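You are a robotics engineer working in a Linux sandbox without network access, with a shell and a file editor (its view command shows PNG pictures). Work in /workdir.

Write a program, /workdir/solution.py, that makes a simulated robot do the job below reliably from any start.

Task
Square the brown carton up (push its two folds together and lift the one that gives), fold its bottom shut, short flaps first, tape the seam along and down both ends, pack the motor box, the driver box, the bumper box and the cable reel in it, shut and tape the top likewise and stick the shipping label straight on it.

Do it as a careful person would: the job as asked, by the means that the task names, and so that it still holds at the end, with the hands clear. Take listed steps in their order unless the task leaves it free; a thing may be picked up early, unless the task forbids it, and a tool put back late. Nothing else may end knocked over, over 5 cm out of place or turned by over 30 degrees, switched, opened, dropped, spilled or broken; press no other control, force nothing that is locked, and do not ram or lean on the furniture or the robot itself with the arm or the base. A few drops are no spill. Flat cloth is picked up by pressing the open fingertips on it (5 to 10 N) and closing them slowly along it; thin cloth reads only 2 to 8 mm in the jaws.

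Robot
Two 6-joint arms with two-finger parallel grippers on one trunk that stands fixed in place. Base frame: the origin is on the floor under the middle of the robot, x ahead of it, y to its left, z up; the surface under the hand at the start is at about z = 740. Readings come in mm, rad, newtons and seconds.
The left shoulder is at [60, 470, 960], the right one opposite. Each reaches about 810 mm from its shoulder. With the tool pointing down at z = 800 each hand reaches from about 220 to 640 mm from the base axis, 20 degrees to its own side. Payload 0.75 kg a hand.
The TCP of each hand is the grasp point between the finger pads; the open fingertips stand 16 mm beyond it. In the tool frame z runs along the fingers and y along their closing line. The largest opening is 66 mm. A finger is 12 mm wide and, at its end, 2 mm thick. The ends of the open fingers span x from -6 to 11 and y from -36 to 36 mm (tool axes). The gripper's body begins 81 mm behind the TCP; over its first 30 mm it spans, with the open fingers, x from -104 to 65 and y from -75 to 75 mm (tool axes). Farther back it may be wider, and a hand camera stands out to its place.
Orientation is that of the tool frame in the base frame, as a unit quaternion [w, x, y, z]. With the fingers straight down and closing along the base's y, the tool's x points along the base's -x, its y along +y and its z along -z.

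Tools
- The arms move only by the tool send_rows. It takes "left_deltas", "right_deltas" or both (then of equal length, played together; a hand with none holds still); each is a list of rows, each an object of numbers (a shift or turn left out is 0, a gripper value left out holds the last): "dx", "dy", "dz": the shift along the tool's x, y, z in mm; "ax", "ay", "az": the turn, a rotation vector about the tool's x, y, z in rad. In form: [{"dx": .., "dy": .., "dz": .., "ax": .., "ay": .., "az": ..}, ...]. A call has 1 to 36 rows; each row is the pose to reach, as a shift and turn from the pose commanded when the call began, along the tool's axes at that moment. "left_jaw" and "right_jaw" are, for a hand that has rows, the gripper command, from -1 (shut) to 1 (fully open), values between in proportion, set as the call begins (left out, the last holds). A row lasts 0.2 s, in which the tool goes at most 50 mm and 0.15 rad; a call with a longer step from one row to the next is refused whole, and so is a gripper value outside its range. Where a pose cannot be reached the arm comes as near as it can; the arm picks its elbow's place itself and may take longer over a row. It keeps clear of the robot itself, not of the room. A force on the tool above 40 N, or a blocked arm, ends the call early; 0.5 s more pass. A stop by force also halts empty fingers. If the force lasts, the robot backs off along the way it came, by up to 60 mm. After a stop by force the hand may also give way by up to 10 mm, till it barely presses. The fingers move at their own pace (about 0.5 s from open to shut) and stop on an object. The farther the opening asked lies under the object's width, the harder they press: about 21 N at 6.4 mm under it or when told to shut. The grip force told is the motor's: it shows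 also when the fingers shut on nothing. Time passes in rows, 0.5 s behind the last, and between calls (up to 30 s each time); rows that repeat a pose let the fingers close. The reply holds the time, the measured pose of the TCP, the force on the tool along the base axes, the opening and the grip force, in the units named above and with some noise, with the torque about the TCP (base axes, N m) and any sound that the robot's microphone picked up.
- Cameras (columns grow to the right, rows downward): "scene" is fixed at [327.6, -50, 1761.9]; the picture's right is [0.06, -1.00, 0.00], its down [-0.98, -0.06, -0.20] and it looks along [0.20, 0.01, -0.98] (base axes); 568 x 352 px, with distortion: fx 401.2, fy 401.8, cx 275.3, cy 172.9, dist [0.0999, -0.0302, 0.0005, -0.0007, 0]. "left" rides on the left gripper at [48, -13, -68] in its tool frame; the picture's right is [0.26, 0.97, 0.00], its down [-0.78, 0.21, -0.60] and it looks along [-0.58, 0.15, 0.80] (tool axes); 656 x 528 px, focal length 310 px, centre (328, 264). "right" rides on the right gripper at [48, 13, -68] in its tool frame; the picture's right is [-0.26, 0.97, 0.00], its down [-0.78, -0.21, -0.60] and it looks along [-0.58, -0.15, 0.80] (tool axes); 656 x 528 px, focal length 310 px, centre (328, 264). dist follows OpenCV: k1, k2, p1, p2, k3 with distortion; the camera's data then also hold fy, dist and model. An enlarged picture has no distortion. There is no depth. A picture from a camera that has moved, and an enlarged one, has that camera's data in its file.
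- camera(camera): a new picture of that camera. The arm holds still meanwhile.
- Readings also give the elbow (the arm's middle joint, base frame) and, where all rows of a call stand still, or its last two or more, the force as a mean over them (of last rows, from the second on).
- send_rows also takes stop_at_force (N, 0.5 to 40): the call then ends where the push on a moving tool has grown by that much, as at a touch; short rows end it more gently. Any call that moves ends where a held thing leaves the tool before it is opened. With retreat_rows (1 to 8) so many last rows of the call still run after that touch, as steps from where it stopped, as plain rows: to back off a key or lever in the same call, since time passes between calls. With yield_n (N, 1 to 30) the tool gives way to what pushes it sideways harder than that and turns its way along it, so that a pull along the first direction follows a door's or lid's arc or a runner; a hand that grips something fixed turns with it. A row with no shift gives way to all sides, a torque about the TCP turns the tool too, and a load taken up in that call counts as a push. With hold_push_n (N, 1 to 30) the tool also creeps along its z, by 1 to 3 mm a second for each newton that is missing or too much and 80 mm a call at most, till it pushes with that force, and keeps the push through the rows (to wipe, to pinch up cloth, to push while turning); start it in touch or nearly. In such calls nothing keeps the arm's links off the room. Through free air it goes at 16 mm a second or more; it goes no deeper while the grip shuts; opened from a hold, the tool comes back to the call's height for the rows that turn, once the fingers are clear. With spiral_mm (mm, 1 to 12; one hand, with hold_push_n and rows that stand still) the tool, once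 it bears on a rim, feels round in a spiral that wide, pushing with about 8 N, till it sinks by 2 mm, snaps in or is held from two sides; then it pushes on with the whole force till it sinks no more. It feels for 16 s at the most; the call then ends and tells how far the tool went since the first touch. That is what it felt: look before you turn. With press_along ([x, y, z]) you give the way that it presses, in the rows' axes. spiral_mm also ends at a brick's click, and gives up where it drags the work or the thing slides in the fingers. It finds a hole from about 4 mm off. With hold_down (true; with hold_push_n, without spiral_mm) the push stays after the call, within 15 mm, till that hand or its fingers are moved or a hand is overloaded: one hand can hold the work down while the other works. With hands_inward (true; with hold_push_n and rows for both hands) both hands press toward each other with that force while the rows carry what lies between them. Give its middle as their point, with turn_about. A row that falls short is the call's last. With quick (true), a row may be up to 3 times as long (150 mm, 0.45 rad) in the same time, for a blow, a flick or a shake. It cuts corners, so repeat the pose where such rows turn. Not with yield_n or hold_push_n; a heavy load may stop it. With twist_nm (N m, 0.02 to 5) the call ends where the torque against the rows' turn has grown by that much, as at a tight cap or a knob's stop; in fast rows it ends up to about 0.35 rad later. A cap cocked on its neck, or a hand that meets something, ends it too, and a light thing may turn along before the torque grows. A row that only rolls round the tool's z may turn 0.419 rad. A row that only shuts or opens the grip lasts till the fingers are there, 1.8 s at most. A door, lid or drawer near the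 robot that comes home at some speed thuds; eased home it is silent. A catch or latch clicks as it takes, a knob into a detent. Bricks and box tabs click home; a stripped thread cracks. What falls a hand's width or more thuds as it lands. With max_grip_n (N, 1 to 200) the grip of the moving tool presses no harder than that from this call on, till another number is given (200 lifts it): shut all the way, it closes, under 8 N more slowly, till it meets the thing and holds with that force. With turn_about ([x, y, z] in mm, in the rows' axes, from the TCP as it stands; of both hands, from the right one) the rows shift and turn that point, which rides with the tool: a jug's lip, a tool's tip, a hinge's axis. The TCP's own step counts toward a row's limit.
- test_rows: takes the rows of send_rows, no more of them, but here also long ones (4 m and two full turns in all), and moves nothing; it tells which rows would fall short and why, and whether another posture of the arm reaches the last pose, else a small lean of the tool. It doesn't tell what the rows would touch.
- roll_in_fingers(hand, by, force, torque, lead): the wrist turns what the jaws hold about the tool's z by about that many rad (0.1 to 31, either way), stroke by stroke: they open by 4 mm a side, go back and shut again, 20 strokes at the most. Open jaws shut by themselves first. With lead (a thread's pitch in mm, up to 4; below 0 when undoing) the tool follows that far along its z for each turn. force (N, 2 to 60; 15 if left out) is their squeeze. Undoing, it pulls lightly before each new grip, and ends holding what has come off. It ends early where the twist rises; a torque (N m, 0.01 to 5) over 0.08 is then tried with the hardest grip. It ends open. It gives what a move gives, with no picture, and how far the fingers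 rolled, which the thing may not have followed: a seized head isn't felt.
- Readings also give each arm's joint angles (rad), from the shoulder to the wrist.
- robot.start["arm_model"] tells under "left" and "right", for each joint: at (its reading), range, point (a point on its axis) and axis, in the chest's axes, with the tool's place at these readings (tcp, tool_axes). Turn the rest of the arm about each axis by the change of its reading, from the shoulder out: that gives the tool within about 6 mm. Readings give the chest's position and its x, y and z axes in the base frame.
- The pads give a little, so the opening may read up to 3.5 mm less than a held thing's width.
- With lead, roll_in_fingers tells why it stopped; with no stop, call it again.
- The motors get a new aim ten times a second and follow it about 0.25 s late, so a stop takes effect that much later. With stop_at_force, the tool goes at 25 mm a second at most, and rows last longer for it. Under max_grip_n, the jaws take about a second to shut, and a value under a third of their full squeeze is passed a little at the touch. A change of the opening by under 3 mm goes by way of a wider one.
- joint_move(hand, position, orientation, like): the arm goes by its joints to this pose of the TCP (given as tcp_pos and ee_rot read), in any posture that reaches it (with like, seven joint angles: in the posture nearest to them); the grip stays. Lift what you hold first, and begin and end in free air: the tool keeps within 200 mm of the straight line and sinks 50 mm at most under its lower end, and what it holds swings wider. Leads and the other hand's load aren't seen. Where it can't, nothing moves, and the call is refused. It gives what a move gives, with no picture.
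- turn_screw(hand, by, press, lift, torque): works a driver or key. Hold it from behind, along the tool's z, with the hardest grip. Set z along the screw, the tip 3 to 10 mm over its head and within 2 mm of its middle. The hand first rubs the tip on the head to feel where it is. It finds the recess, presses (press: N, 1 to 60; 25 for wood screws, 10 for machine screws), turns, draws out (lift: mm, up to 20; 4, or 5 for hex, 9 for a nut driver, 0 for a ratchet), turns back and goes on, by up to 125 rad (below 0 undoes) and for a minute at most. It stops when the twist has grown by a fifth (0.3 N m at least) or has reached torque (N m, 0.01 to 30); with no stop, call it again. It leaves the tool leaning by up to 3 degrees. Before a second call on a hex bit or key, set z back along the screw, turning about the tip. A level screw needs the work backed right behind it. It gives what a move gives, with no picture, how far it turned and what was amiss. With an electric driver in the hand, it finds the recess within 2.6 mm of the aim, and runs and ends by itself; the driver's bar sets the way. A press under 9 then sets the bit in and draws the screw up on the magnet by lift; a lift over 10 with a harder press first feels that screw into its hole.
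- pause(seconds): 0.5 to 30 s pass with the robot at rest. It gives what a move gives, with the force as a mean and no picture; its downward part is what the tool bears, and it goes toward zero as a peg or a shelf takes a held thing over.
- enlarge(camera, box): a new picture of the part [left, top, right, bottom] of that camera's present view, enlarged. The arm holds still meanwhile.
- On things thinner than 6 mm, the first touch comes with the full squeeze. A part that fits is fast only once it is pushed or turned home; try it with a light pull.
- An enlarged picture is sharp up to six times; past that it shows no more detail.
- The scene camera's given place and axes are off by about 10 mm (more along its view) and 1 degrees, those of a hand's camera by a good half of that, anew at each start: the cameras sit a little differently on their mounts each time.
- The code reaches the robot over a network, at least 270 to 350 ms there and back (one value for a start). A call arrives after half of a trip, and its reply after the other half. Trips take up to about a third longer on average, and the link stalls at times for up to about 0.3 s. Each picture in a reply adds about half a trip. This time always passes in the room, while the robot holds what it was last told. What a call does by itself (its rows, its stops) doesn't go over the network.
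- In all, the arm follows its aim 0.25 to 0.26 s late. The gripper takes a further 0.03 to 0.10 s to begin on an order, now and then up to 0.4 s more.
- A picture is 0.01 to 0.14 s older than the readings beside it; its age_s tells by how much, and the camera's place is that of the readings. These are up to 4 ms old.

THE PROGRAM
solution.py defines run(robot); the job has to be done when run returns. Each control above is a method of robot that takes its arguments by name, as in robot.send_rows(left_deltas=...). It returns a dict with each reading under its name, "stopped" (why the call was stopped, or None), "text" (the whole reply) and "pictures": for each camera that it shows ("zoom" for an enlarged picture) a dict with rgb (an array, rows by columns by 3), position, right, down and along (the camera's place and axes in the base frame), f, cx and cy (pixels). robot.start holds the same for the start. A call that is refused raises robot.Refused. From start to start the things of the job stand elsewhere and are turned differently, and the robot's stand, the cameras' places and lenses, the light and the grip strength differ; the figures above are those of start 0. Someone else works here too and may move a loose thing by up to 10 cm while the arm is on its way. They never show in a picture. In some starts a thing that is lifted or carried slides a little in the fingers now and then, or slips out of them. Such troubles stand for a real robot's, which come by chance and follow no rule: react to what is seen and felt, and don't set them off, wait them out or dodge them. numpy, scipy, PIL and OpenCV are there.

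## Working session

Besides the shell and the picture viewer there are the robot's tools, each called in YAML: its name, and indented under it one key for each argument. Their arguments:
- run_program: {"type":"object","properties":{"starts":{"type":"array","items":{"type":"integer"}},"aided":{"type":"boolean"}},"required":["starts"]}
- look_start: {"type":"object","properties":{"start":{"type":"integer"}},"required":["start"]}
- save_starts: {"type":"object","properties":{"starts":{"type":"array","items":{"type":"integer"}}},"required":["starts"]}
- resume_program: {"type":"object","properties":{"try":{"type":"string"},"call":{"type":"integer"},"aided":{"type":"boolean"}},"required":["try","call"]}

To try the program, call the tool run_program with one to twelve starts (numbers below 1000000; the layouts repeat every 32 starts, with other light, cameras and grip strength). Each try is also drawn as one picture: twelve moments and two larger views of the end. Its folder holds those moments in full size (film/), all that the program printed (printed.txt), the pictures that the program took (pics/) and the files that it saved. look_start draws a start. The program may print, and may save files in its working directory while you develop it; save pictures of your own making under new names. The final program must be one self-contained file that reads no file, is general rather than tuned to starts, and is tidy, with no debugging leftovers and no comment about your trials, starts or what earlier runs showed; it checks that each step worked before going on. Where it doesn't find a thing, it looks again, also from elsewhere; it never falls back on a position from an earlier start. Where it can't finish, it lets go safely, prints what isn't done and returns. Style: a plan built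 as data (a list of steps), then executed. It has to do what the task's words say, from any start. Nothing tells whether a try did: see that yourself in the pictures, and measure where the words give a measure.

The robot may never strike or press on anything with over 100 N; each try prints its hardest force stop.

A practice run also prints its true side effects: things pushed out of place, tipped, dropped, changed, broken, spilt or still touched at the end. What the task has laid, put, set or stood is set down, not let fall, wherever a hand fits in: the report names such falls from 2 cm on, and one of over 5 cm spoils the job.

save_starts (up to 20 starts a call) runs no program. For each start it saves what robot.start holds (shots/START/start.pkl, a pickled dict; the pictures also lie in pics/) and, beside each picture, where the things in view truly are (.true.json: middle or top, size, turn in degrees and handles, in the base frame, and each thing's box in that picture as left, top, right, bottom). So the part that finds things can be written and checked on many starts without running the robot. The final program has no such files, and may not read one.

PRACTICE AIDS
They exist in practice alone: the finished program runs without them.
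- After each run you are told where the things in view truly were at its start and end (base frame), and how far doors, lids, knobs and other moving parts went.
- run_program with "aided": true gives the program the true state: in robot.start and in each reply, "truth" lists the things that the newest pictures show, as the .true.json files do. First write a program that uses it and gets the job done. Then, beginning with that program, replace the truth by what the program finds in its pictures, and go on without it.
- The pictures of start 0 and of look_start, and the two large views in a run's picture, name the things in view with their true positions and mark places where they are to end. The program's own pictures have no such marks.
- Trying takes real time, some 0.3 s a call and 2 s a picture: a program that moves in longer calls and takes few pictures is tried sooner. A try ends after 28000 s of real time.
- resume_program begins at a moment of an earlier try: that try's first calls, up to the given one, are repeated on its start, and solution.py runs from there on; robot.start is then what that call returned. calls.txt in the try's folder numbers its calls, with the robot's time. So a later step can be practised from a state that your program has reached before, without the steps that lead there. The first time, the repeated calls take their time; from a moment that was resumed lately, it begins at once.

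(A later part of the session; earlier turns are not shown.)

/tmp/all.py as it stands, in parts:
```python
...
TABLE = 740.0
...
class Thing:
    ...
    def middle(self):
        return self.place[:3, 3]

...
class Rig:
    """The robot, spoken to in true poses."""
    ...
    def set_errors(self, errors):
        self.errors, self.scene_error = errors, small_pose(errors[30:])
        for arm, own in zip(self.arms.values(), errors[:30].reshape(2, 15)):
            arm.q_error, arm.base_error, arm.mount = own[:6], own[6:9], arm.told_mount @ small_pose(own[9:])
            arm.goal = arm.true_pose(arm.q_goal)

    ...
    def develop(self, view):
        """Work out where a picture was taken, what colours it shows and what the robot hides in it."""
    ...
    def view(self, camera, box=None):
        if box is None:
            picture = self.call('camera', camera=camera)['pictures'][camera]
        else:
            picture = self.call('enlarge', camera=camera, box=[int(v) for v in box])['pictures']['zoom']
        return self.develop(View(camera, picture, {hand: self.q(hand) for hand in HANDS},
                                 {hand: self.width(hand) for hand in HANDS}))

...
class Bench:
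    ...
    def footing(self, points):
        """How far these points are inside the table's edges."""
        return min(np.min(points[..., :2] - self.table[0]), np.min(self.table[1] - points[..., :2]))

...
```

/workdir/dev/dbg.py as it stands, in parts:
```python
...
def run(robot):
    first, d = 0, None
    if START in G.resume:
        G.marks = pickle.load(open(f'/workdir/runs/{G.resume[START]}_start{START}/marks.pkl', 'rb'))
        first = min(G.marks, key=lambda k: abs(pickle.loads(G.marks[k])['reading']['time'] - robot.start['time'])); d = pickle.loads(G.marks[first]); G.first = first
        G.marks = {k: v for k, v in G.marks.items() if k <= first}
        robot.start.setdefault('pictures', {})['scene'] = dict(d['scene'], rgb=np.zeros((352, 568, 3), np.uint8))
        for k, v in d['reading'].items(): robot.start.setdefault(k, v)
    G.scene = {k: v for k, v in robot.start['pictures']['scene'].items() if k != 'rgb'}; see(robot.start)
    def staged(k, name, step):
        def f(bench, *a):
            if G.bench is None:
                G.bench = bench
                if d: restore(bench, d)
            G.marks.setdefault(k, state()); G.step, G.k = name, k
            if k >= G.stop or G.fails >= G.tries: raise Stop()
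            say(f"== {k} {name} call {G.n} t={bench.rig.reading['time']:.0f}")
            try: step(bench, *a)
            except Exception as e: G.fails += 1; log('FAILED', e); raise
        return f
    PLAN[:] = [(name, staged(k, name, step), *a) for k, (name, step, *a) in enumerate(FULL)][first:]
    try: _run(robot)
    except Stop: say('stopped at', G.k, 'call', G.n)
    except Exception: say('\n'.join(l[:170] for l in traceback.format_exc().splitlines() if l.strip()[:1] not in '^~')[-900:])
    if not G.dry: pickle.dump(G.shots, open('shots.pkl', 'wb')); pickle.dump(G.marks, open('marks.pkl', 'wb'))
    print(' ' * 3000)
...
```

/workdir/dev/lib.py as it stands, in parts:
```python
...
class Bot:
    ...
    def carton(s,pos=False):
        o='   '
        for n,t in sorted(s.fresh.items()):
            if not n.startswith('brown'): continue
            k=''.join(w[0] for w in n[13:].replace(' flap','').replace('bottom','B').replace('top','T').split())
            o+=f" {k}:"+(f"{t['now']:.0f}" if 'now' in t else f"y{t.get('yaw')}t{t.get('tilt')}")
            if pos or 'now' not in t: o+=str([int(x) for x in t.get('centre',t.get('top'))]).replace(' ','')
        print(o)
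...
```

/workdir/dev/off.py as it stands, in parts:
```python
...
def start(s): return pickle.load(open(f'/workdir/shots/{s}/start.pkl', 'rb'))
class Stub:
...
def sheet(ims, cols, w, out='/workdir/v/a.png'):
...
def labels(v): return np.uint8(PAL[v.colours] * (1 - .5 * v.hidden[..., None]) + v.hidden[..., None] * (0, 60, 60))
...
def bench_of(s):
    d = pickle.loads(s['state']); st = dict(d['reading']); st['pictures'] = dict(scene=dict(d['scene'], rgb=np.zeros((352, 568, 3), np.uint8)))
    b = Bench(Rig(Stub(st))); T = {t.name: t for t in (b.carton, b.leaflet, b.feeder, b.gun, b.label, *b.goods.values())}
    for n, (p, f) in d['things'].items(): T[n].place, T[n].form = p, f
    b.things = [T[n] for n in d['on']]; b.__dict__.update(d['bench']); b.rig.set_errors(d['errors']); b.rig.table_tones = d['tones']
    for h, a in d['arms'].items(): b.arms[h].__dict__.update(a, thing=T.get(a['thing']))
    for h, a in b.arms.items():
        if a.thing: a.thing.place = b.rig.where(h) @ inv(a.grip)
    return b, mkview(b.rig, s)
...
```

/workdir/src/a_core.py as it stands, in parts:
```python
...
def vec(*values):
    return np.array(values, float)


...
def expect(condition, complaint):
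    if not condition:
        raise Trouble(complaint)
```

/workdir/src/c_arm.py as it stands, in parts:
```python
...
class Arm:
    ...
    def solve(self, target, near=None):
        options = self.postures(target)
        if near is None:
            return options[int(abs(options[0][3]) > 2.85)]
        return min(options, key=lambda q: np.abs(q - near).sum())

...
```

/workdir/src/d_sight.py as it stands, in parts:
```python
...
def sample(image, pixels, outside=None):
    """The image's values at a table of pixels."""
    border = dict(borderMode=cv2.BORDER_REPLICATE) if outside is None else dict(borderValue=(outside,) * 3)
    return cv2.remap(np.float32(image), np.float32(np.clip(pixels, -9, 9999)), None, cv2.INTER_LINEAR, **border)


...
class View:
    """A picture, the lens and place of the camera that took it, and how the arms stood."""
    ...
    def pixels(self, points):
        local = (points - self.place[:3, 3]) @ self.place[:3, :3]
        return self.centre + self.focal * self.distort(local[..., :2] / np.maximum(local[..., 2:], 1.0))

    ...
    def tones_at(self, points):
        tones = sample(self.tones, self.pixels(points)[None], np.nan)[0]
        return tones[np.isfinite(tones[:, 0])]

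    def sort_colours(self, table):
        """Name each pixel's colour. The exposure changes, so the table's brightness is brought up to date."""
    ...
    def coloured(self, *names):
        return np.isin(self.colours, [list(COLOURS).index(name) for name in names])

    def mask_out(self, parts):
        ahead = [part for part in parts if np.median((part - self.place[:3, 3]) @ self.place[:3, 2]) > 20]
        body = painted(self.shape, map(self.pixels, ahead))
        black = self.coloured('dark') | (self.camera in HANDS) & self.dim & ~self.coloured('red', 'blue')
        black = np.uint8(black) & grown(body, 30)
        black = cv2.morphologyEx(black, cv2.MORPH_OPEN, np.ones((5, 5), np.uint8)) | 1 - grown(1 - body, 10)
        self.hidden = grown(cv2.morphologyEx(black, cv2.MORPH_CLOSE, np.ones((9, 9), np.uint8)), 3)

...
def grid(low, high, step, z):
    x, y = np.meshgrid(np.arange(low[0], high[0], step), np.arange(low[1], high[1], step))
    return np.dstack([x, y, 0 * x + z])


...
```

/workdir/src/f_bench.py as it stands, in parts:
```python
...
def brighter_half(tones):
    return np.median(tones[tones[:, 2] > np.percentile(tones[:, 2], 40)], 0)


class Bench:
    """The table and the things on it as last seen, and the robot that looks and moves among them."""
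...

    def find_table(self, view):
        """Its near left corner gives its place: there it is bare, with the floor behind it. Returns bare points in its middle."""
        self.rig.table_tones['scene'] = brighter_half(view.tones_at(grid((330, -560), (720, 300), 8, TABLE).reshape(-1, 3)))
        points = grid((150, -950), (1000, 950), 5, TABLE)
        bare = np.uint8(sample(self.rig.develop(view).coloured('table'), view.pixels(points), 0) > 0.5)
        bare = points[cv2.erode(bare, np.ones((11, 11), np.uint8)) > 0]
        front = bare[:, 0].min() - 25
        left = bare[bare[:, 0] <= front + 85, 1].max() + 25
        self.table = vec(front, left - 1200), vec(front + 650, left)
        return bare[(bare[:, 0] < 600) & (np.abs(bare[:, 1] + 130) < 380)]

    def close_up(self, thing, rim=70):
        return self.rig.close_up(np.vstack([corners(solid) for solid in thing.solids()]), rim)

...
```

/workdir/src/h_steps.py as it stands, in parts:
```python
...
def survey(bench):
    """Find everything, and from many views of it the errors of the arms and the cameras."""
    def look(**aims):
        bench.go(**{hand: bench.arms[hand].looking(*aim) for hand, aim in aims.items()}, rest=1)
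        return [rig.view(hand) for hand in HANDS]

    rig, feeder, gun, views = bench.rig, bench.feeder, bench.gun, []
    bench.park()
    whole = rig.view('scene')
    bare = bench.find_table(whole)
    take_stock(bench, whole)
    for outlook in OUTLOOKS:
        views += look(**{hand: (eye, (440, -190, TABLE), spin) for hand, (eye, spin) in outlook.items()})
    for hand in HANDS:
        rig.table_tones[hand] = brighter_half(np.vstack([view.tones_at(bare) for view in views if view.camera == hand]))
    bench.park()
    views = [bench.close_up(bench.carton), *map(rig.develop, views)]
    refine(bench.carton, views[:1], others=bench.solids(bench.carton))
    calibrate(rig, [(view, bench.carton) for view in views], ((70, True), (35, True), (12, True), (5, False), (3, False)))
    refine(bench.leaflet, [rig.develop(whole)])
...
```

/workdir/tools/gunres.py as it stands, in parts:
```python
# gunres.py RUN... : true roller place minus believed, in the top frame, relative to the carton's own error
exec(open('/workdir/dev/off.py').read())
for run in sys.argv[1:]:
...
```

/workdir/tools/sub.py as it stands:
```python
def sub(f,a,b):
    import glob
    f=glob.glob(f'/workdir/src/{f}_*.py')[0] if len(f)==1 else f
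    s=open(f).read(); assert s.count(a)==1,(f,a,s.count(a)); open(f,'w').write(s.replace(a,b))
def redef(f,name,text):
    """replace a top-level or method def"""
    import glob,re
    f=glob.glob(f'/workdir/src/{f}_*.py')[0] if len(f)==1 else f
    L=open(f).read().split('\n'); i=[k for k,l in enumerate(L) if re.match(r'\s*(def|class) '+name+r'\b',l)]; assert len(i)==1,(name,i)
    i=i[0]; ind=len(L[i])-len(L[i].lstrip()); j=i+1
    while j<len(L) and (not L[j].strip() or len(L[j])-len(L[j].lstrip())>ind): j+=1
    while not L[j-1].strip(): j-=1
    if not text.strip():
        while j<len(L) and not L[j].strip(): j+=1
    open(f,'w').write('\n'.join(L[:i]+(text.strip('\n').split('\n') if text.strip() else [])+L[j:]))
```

View /workdir/v/a.png

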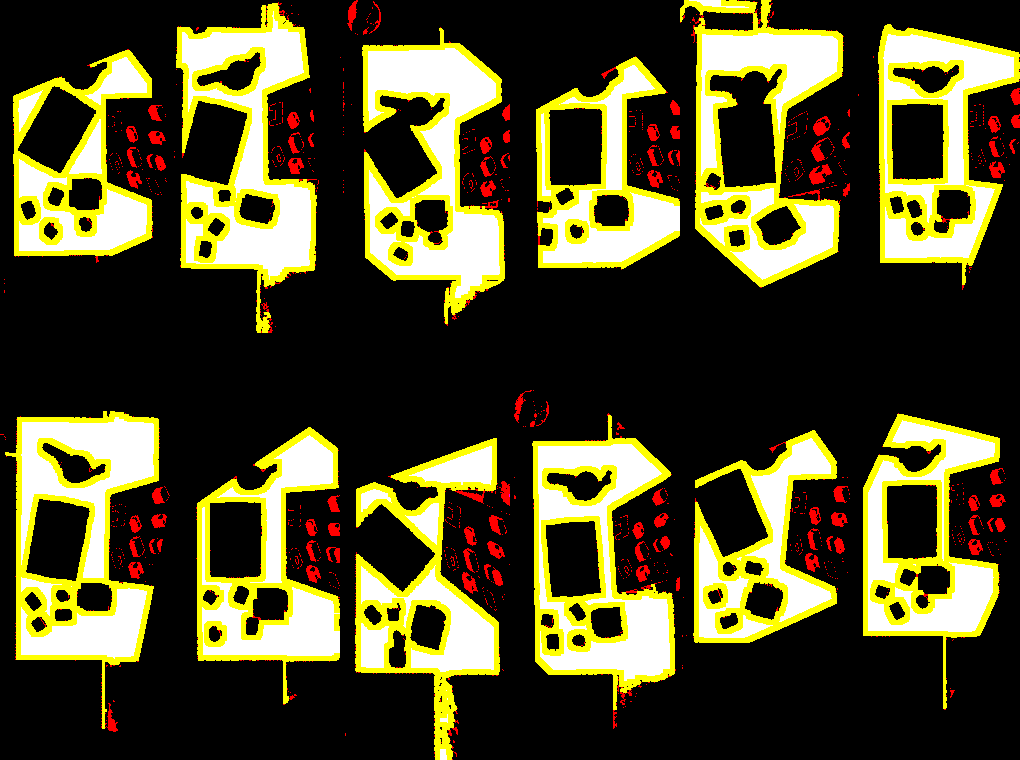

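```bash
cd /workdir && sed -n 62,125p src/d_sight.py; grep -n "\.table\b\|footing" src/*.py | cut -c1-170
```

```text
    def sort_colours(self, table):
        """Name each pixel's colour. The exposure changes, so the table's brightness is brought up to date."""
        bare = norm(self.tones[..., :2] - table[:2], axis=2) < 0.04
        if bare.mean() > 0.03:
            table[2] = np.percentile(self.tones[bare, 2], 65)
        self.dim = self.tones[..., 2] < table[2] - 0.9
        weighed = np.float32((self.tones - table) * (1, 0.8, 0.15))
        self.colours = np.argmin([np.square(weighed - np.float32(vec(*colour) * (1, 0.8, 0.15))).sum(2)
                                  for colour in COLOURS.values()], 0)

    def coloured(self, *names):
        return np.isin(self.colours, [list(COLOURS).index(name) for name in names])

    def mask_out(self, parts):
        ahead = [part for part in parts if np.median((part - self.place[:3, 3]) @ self.place[:3, 2]) > 20]
        body = painted(self.shape, map(self.pixels, ahead))
        black = self.coloured('dark') | (self.camera in HANDS) & self.dim & ~self.coloured('red', 'blue')
        black = np.uint8(black) & grown(body, 30)
        black = cv2.morphologyEx(black, cv2.MORPH_OPEN, np.ones((5, 5), np.uint8)) | 1 - grown(1 - body, 10)
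        self.hidden = grown(cv2.morphologyEx(black, cv2.MORPH_CLOSE, np.ones((9, 9), np.uint8)), 3)

    def on_level(self, points, z):
        """Where the lines of sight through these points meet a level plane."""
        eye = self.place[:3, 3]
        return eye + (points - eye) * ((z - eye[2]) / np.minimum(points[..., 2:] - eye[2], -1))


def grid(low, high, step, z):
    x, y = np.meshgrid(np.arange(low[0], high[0], step), np.arange(low[1], high[1], step))
    return np.dstack([x, y, 0 * x + z])


def spot(view, thing, radius, yaws, others=(), table=(-np.inf, np.inf)):
    """Put the thing where, within a radius and turned by one of the yaws, its outline best covers its colours.

    Returns how well it does, up to 1. What is covered, in shade or beyond the table counts for little.
    """
    z, solids = thing.middle[2], thing.solids()
    size = max(norm(view.on_level(corners(solid), z) - thing.middle, axis=1).max() for solid in solids)
    step = max(1.5, size / 50)
    half, rim = int(1.2 * size / step) + 8, 4
    reach = half + int(radius / step)
    points = grid(thing.middle - reach * step, thing.middle + (reach + 0.5) * step, step, z)
    taken = painted(view.shape, [view.pixels(corners(solid)) for solid in others])
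    own = np.where(view.hidden | grown(taken, 2) | view.coloured('shade'), 0.3, view.coloured(*thing.colours))
    own, best = sample(own, view.pixels(points), 0.3), (-1, thing.place)
    ground = view.on_level(points, TABLE)[..., :2]
    own[np.any((ground < table[0]) | (ground > table[1]), 2)] *= 1 if 'red' in thing.colours else 0.3
    for yaw in yaws:
        turn = flat_pose(*thing.middle, yaw) @ pose(-thing.middle)
        inside = painted((2 * half + 1,) * 2, [(view.on_level(corners(solid), z) - thing.middle)[:, :2] / step + half
                                               for solid in moved(turn, solids)])
        around = grown(inside, rim) - inside
        scores = cv2.matchTemplate(own, np.float32(inside / inside.sum() - around / around.sum()), cv2.TM_CCORR)
        _, score, _, (column, row) = cv2.minMaxLoc(scores)
        if score > best[0]:
            best = score, pose(points[row + half, column + half] - thing.middle) @ turn @ thing.place
    thing.place = best[1]
    return best[0]


def outline(view, solids, others, spacing=7):
    """Points on the edges in view: the solid that each belongs to, its place in it, and the edge's normal in the picture."""
    eye, rows = view.place[:3, 3], []
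src/f_bench.py:27:        self.table = None  # its lowest and its highest x and y
src/f_bench.py:39:    def footing(self, points):
src/f_bench.py:41:        return min(np.min(points[..., :2] - self.table[0]), np.min(self.table[1] - points[..., :2]))
src/f_bench.py:92:        self.table = vec(front, left - 1200), vec(front + 650, left)
src/f_bench.py:109:                spot(view, thing, radius, yaws, higher, self.table)
src/f_bench.py:112:                     + 0.35 * (spot(view, thing, 0, [0], higher, self.table) < 0.2))
src/f_bench.py:134:        spot(self.rig.view('scene'), thing, 800, thing.yaws, self.solids(thing), self.table)
src/g_poses.py:210:               bench.footing(needs.feet) - 5, *needs.distances,
src/h_steps.py:16:        spot(whole, thing, 700, thing.yaws, bench.solids(), bench.table)
src/h_steps.py:23:            spot(whole, reel, 700, reel.yaws, bench.solids(), bench.table)
src/h_steps.py:155:        return min(room + 8, 20 - norm(way[-1] - bench.arms[hand].shoulder) / 100, bench.footing(swept))
src/h_steps.py:182:              if bench.footing(point) > 50 and clearance(point[None], others) > 60
```

```bash
cd /workdir && python3 - <<'E'
exec(open('tools/sub.py').read())
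s=open('src/f_bench.py').read()
a=s.index('    def find_table'); b=s.index('    def close_up')
s=s[:a]+'''    def find_table(self, view):
        """Its near and its left edge give its place: they have the floor behind them. Returns bare points in its middle."""
        self.rig.table_tones['scene'] = brighter_half(view.tones_at(grid((330, -560), (720, 300), 8, TABLE).reshape(-1, 3)))
        points = grid((150, -520), (620, 750), 5, TABLE)
        bare = np.uint8(sample(self.rig.develop(view).coloured('table'), view.pixels(points), 0) > 0.5)
        bare = points[cv2.erode(bare, np.ones((11, 11), np.uint8), borderValue=0) > 0]
        front = bare[:, 0].min() - 25
        left = bare[bare[:, 0] < front + 260, 1].max() + 25
        self.table = vec(front, left - 1200), vec(front + 650, left)
        return bare[bare[:, 1] < 250]

'''+s[b:]
open('src/f_bench.py','w').write(s)
E
cat > /tmp/t.py <<'E'
exec(open('/workdir/dev/off.py').read())
import collections
best={}
for d in sorted(glob.glob('runs/0[4-9]*_start*')):
    F=sorted(f for f in glob.glob(d+'/pics/00[1-9]_scene.png'))
    if F and os.path.exists(d+'/calls.txt') and len(glob.glob(d+'/pics/0[012]?_left.png'))>=5: best[int(d.split('start')[1])]=F[0]
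out=collections.defaultdict(list)
st=start(0)
for s,f in sorted(best.items()):
    p=json.load(open(f[:-3]+'json')); p['rgb']=np.array(Image.open(f).convert('RGB'))
    st['pictures']['scene']=p; b=Bench(Rig(Stub(st)))
    q={h:a.solve(a.rest) for h,a in b.arms.items()}
    v=View('scene',p,q,dict(left=66,right=66)); n=len(b.find_table(v)); t=lambda T:f'{T[0][0]:.0f},{T[1][1]:.0f}'
    o=f'{s}:{t(b.table)}'
    try:
        d=pickle.loads(pickle.load(open(f.split('/pics')[0]+'/marks.pkl','rb'))[1]); b.rig.set_errors(d['errors']); b.find_table(v); o+=f'>{t(b.table)}'
        if np.abs(np.subtract(d['bench']['table'][1],b.table[1])).max()>5: o+=f"(was {t(d['bench']['table'])})"
    except Exception as e: pass
    out[s%32].append(o+(f' n={n}' if n<300 else ''))
for k in sorted(out): print(k,' '.join(out[k]))
E
python3 /tmp/t.py
```

```text
0 0:345,395>335,395(was 345,400) 96:325,725>335,745(was 335,390) 128:315,405>335,395(was 335,395) 256:370,420>335,395
1 33:220,500>225,495(was 215,540) 65:210,490>225,495(was 225,495) 97:240,465>225,495(was 225,495) 257:215,500>225,495
2 34:240,370>230,345 66:240,325>230,340(was 230,340) 130:225,395>230,345 1026:215,325
3 3:225,455>230,445(was 230,445) 35:225,465>230,450(was 225,480) 99:220,430>230,445(was 230,445) 259:235,435>230,445
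4 36:340,390>330,400(was 330,395) 100:315,390>330,400(was 330,400) 260:350,420>330,400
5 37:205,395>210,390(was 175,445) 69:205,395>210,395(was 175,395) 101:190,420>210,395(was 190,395) 1029:205,390
6 6:215,290 38:200,320>210,295(was 175,295) 70:215,295>205,295(was 175,295) 102:225,315>205,295(was 185,295) 230:190,305>205,295(was 175,295)
7 7:220,450>230,450(was 220,455) 39:230,440>225,450(was 225,445) 231:220,445>225,450 263:230,460>225,450
8 8:300,450 40:290,450>280,445 72:285,455>280,445(was 280,445) 168:275,470>280,445 1032:265,445
9 41:275,340>275,350(was 275,350) 233:270,350>275,345
10 10:265,390>280,395(was 265,405) 42:285,400>280,395 1034:280,385
11 11:245,445 43:230,470>235,445(was 235,445) 107:205,470>235,445(was 230,445) 267:240,450>235,445
12 44:275,410>285,400(was 285,400) 236:270,405>285,400
13 13:325,455>330,450(was 330,450) 45:340,470>330,450(was 340,495) 77:345,430>330,450(was 330,450) 269:340,480>330,445
14 46:300,320>275,350(was 275,350) 238:285,350>280,350
15 47:210,465>220,445(was 220,445) 239:220,440>225,445
16 48:265,390>280,395 80:280,390>285,395(was 285,395) 272:275,385>285,395
17 49:220,495>230,500(was 220,515) 81:235,495>230,500(was 230,500) 113:245,480>230,500(was 230,495) 273:230,495>230,500
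18 18:245,455 50:225,450>235,445(was 225,575) 82:260,430>235,445(was 230,445) 114:235,425>235,445(was 235,445) 274:230,420>235,445
19 51:285,495>285,495(was 285,495) 243:275,505>285,495
20 20:210,485>230,445 1044:225,400>230,400(was 125,-910)
21 53:275,395>285,400(was 285,400) 85:275,420>285,395(was 285,395) 117:285,365>280,400(was 280,400) 277:270,390>280,395
22 118:260,460>280,490(was 280,490) 150:265,480>270,490(was 260,445) 278:275,560>280,495
23 23:265,380>280,395(was 280,395) 247:290,395>285,395
24 24:265,380>280,345(was 280,345) 1048:295,360
25 25:230,455>235,450(was 235,450) 1049:230,445
26 26:280,435>280,450(was 280,450) 1050:285,445
27 27:235,450>230,455(was 230,455) 1051:230,510
28 124:275,390>280,400(was 280,395) 252:305,385>280,395
29 29:260,480>280,495(was 280,495) 125:260,475>280,500(was 280,500) 1053:265,520
30 30:220,340>235,345(was 235,345) 254:220,380>235,345 1054:220,360
31 31:230,330>230,345 1055:215,325
```

```bash
cd /workdir && python3 - <<'E'
exec(open('tools/sub.py').read())
sub('f',"""        left = bare[bare[:, 0] < front + 260, 1].max() + 25
""","""        left = np.percentile([bare[bare[:, 0] == x, 1].max() for x in np.unique(bare[:, 0]) if x < front + 260], 75) + 25
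""")
E
python3 /tmp/t.py | sed 's/(was [^)]*)//g'
```

```text
0 0:345,395>335,395 96:325,565>335,600 128:315,405>335,395 256:370,420>335,395
1 33:220,500>225,495 65:210,490>225,495 97:240,465>225,495 257:215,500>225,495
2 34:240,370>230,340 66:240,325>230,340 130:225,395>230,345 1026:215,325
3 3:225,455>230,445 35:225,465>230,450 99:220,430>230,445 259:235,435>230,445
4 36:340,390>330,400 100:315,390>330,395 260:350,420>330,400
5 37:205,395>210,390 69:205,395>210,395 101:190,420>210,395 1029:205,390
6 6:215,290 38:200,320>210,295 70:215,295>205,295 102:225,315>205,295 230:190,305>205,295
7 7:220,450>230,445 39:230,440>225,445 231:220,445>225,445 263:230,460>225,450
8 8:300,450 40:290,450>280,445 72:285,455>280,445 168:275,470>280,445 1032:265,445
9 41:275,340>275,350 233:270,350>275,345
10 10:265,390>280,395 42:285,400>280,395 1034:280,385
11 11:245,445 43:230,470>235,445 107:205,470>235,445 267:240,450>235,445
12 44:275,405>285,400 236:270,405>285,400
13 13:325,455>330,450 45:340,470>330,450 77:345,430>330,445 269:340,480>330,445
14 46:300,320>275,348 238:285,350>280,350
15 47:210,465>220,445 239:220,440>225,445
16 48:265,390>280,395 80:280,390>285,395 272:275,385>285,395
17 49:220,495>230,500 81:235,495>230,500 113:245,475>230,500 273:230,495>230,500
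18 18:245,455 50:225,450>235,445 82:260,430>235,445 114:235,425>235,445 274:230,415>235,445
19 51:285,495>285,495 243:275,500>285,495
20 20:210,485>230,445 1044:225,348>230,348
21 53:275,395>285,400 85:275,420>285,395 117:285,365>280,400 277:270,390>280,395
22 118:260,460>280,490 150:265,475>270,490 278:275,555>280,490
23 23:265,380>280,395 247:290,395>285,395
24 24:265,380>280,345 1048:295,360
25 25:230,455>235,450 1049:230,445
26 26:280,435>280,450 1050:285,445
27 27:235,450>230,455 1051:230,510
28 124:275,390>280,395 252:305,385>280,395
29 29:260,480>280,495 125:260,475>280,500 1053:265,520
30 30:220,340>235,345 254:220,380>235,345 1054:220,360
31 31:230,328>230,345 1055:215,325
```

```bash
cd /workdir && cat > /tmp/u.py <<'E'
exec(open('/workdir/dev/off.py').read())
f=sorted(glob.glob('runs/*_start96/pics/00[1-9]_scene.png'))[-1]
p=json.load(open(f[:-3]+'json')); p['rgb']=np.array(Image.open(f).convert('RGB'))
v=View('scene',p,None,None); v.sort_colours(brighter_half(v.tones_at(grid((330, -560), (720, 300), 8, TABLE).reshape(-1, 3)))); v.mask_out([])
points = grid((150, -950), (1000, 950), 5, TABLE)
b0 = np.uint8(sample(v.coloured('table'), v.pixels(points), 0) > 0.5)
sheet([p['rgb'],labels(v),np.ascontiguousarray(b0.T[::-1,::-1])*1.],3,380)
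E
python3 /tmp/u.py
```

```text
(no output)
```

View /workdir/v/a.png

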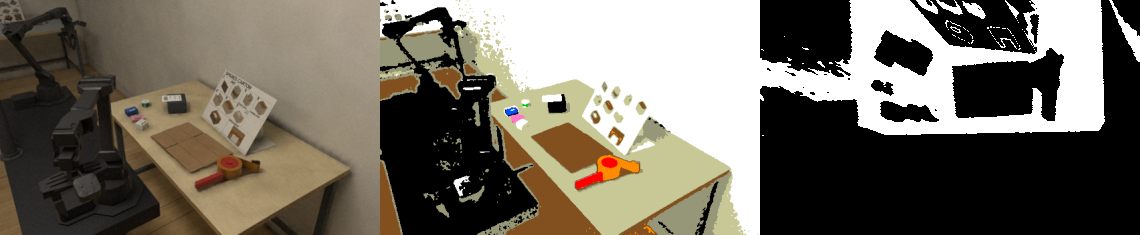

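```bash
cd /workdir && python3 - <<'E'
exec(open('tools/sub.py').read())
sub('f',"""        left = np.percentile([bare[bare[:, 0] == x, 1].max() for x in np.unique(bare[:, 0]) if x < front + 260], 75) + 25
""","""        left = np.percentile([bare[bare[:, 0] == x, 1].max() for x in np.unique(bare[:, 0])], 55) + 25
""")
E
python3 /tmp/t.py | sed 's/(was [^)]*)//g' | tr '\n' '|'
```

```text
0 0:345,395>335,395 96:325,455>335,395 128:315,400>335,395 256:370,420>335,395|1 33:220,495>225,495 65:210,490>225,495 97:240,460>225,495 257:215,500>225,495|2 34:240,370>230,340 66:240,325>230,340 130:225,392>230,340 1026:215,325|3 3:225,450>230,445 35:225,465>230,450 99:220,430>230,445 259:235,435>230,445|4 36:340,390>330,400 100:315,390>330,395 260:350,420>330,400|5 37:205,395>210,390 69:205,395>210,390 101:190,420>210,395 1029:205,390|6 6:215,290 38:200,315>210,295 70:215,290>205,295 102:225,315>205,295 230:190,305>205,295|7 7:220,450>230,445 39:230,440>225,445 231:220,445>225,445 263:230,460>225,450|8 8:300,450 40:290,450>280,445 72:285,455>280,445 168:275,470>280,445 1032:265,445|9 41:275,335>275,350 233:270,345>275,345|10 10:265,385>280,395 42:285,400>280,395 1034:280,385|11 11:245,445 43:230,470>235,445 107:205,470>235,445 267:240,450>235,445|12 44:275,405>285,400 236:270,400>285,400|13 13:325,450>330,450 45:340,470>330,450 77:345,430>330,445 269:340,480>330,445|14 46:300,320>275,345 238:285,345>280,350|15 47:210,460>220,445 239:220,440>225,445|16 48:265,390>280,395 80:280,385>285,395 272:275,385>285,395|17 49:220,495>230,500 81:235,495>230,500 113:245,475>230,500 273:230,495>230,500|18 18:245,455 50:225,445>235,440 82:260,430>235,445 114:235,425>235,445 274:230,415>235,445|19 51:285,495>285,490 243:275,500>285,495|20 20:210,480>230,445 1044:225,362>230,359|21 53:275,395>285,400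 85:275,415>285,395 117:285,365>280,400 277:270,385>280,395|22 118:260,460>280,490 150:265,475>270,490 278:275,555>280,490|23 23:265,380>280,395 247:290,395>285,390|24 24:265,375>280,345 1048:295,360|25 25:230,455>235,445 1049:230,445|26 26:280,435>280,450 1050:285,445|27 27:235,450>230,455 1051:230,510|28 124:275,390>280,395 252:305,385>280,395|29 29:260,475>280,495 125:260,475>280,497 1053:265,515|30 30:220,340>235,345 254:220,380>235,345 1054:220,360|31 31:230,325>230,345 1055:215,325|
```

```bash
cd /workdir && python3 - <<'E'
exec(open('tools/sub.py').read())
sub('f',"""np.percentile([bare[bare[:, 0] == x, 1].max() for x in np.unique(bare[:, 0])], 55)""","""np.median([bare[bare[:, 0] == x, 1].max() for x in np.unique(bare[:, 0])])""")
sub('h',"""    bench.find_table(whole)
    bench.spots =""","""    bench.find_table(whole)
    expect(bench.footing(bench.carton.middle) > 50, 'the edges of the table are not made out')
    bench.spots =""")
E
python3 /tmp/t.py | sed 's/(was [^)]*)//g' | grep -E "^(0|8|20|22|27|29) "
```

```text
0 0:345,395>335,395 96:325,455>335,395 128:315,400>335,395 256:370,420>335,395
8 8:300,450 40:290,450>280,445 72:285,455>280,445 168:275,470>280,445 1032:265,445
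20 20:210,480>230,445 1044:225,345>230,342
22 118:260,460>280,490 150:265,475>270,490 278:275,555>280,490
27 27:235,450>230,455 1051:230,510
29 29:260,475>280,495 125:260,475>280,495 1053:265,515
```

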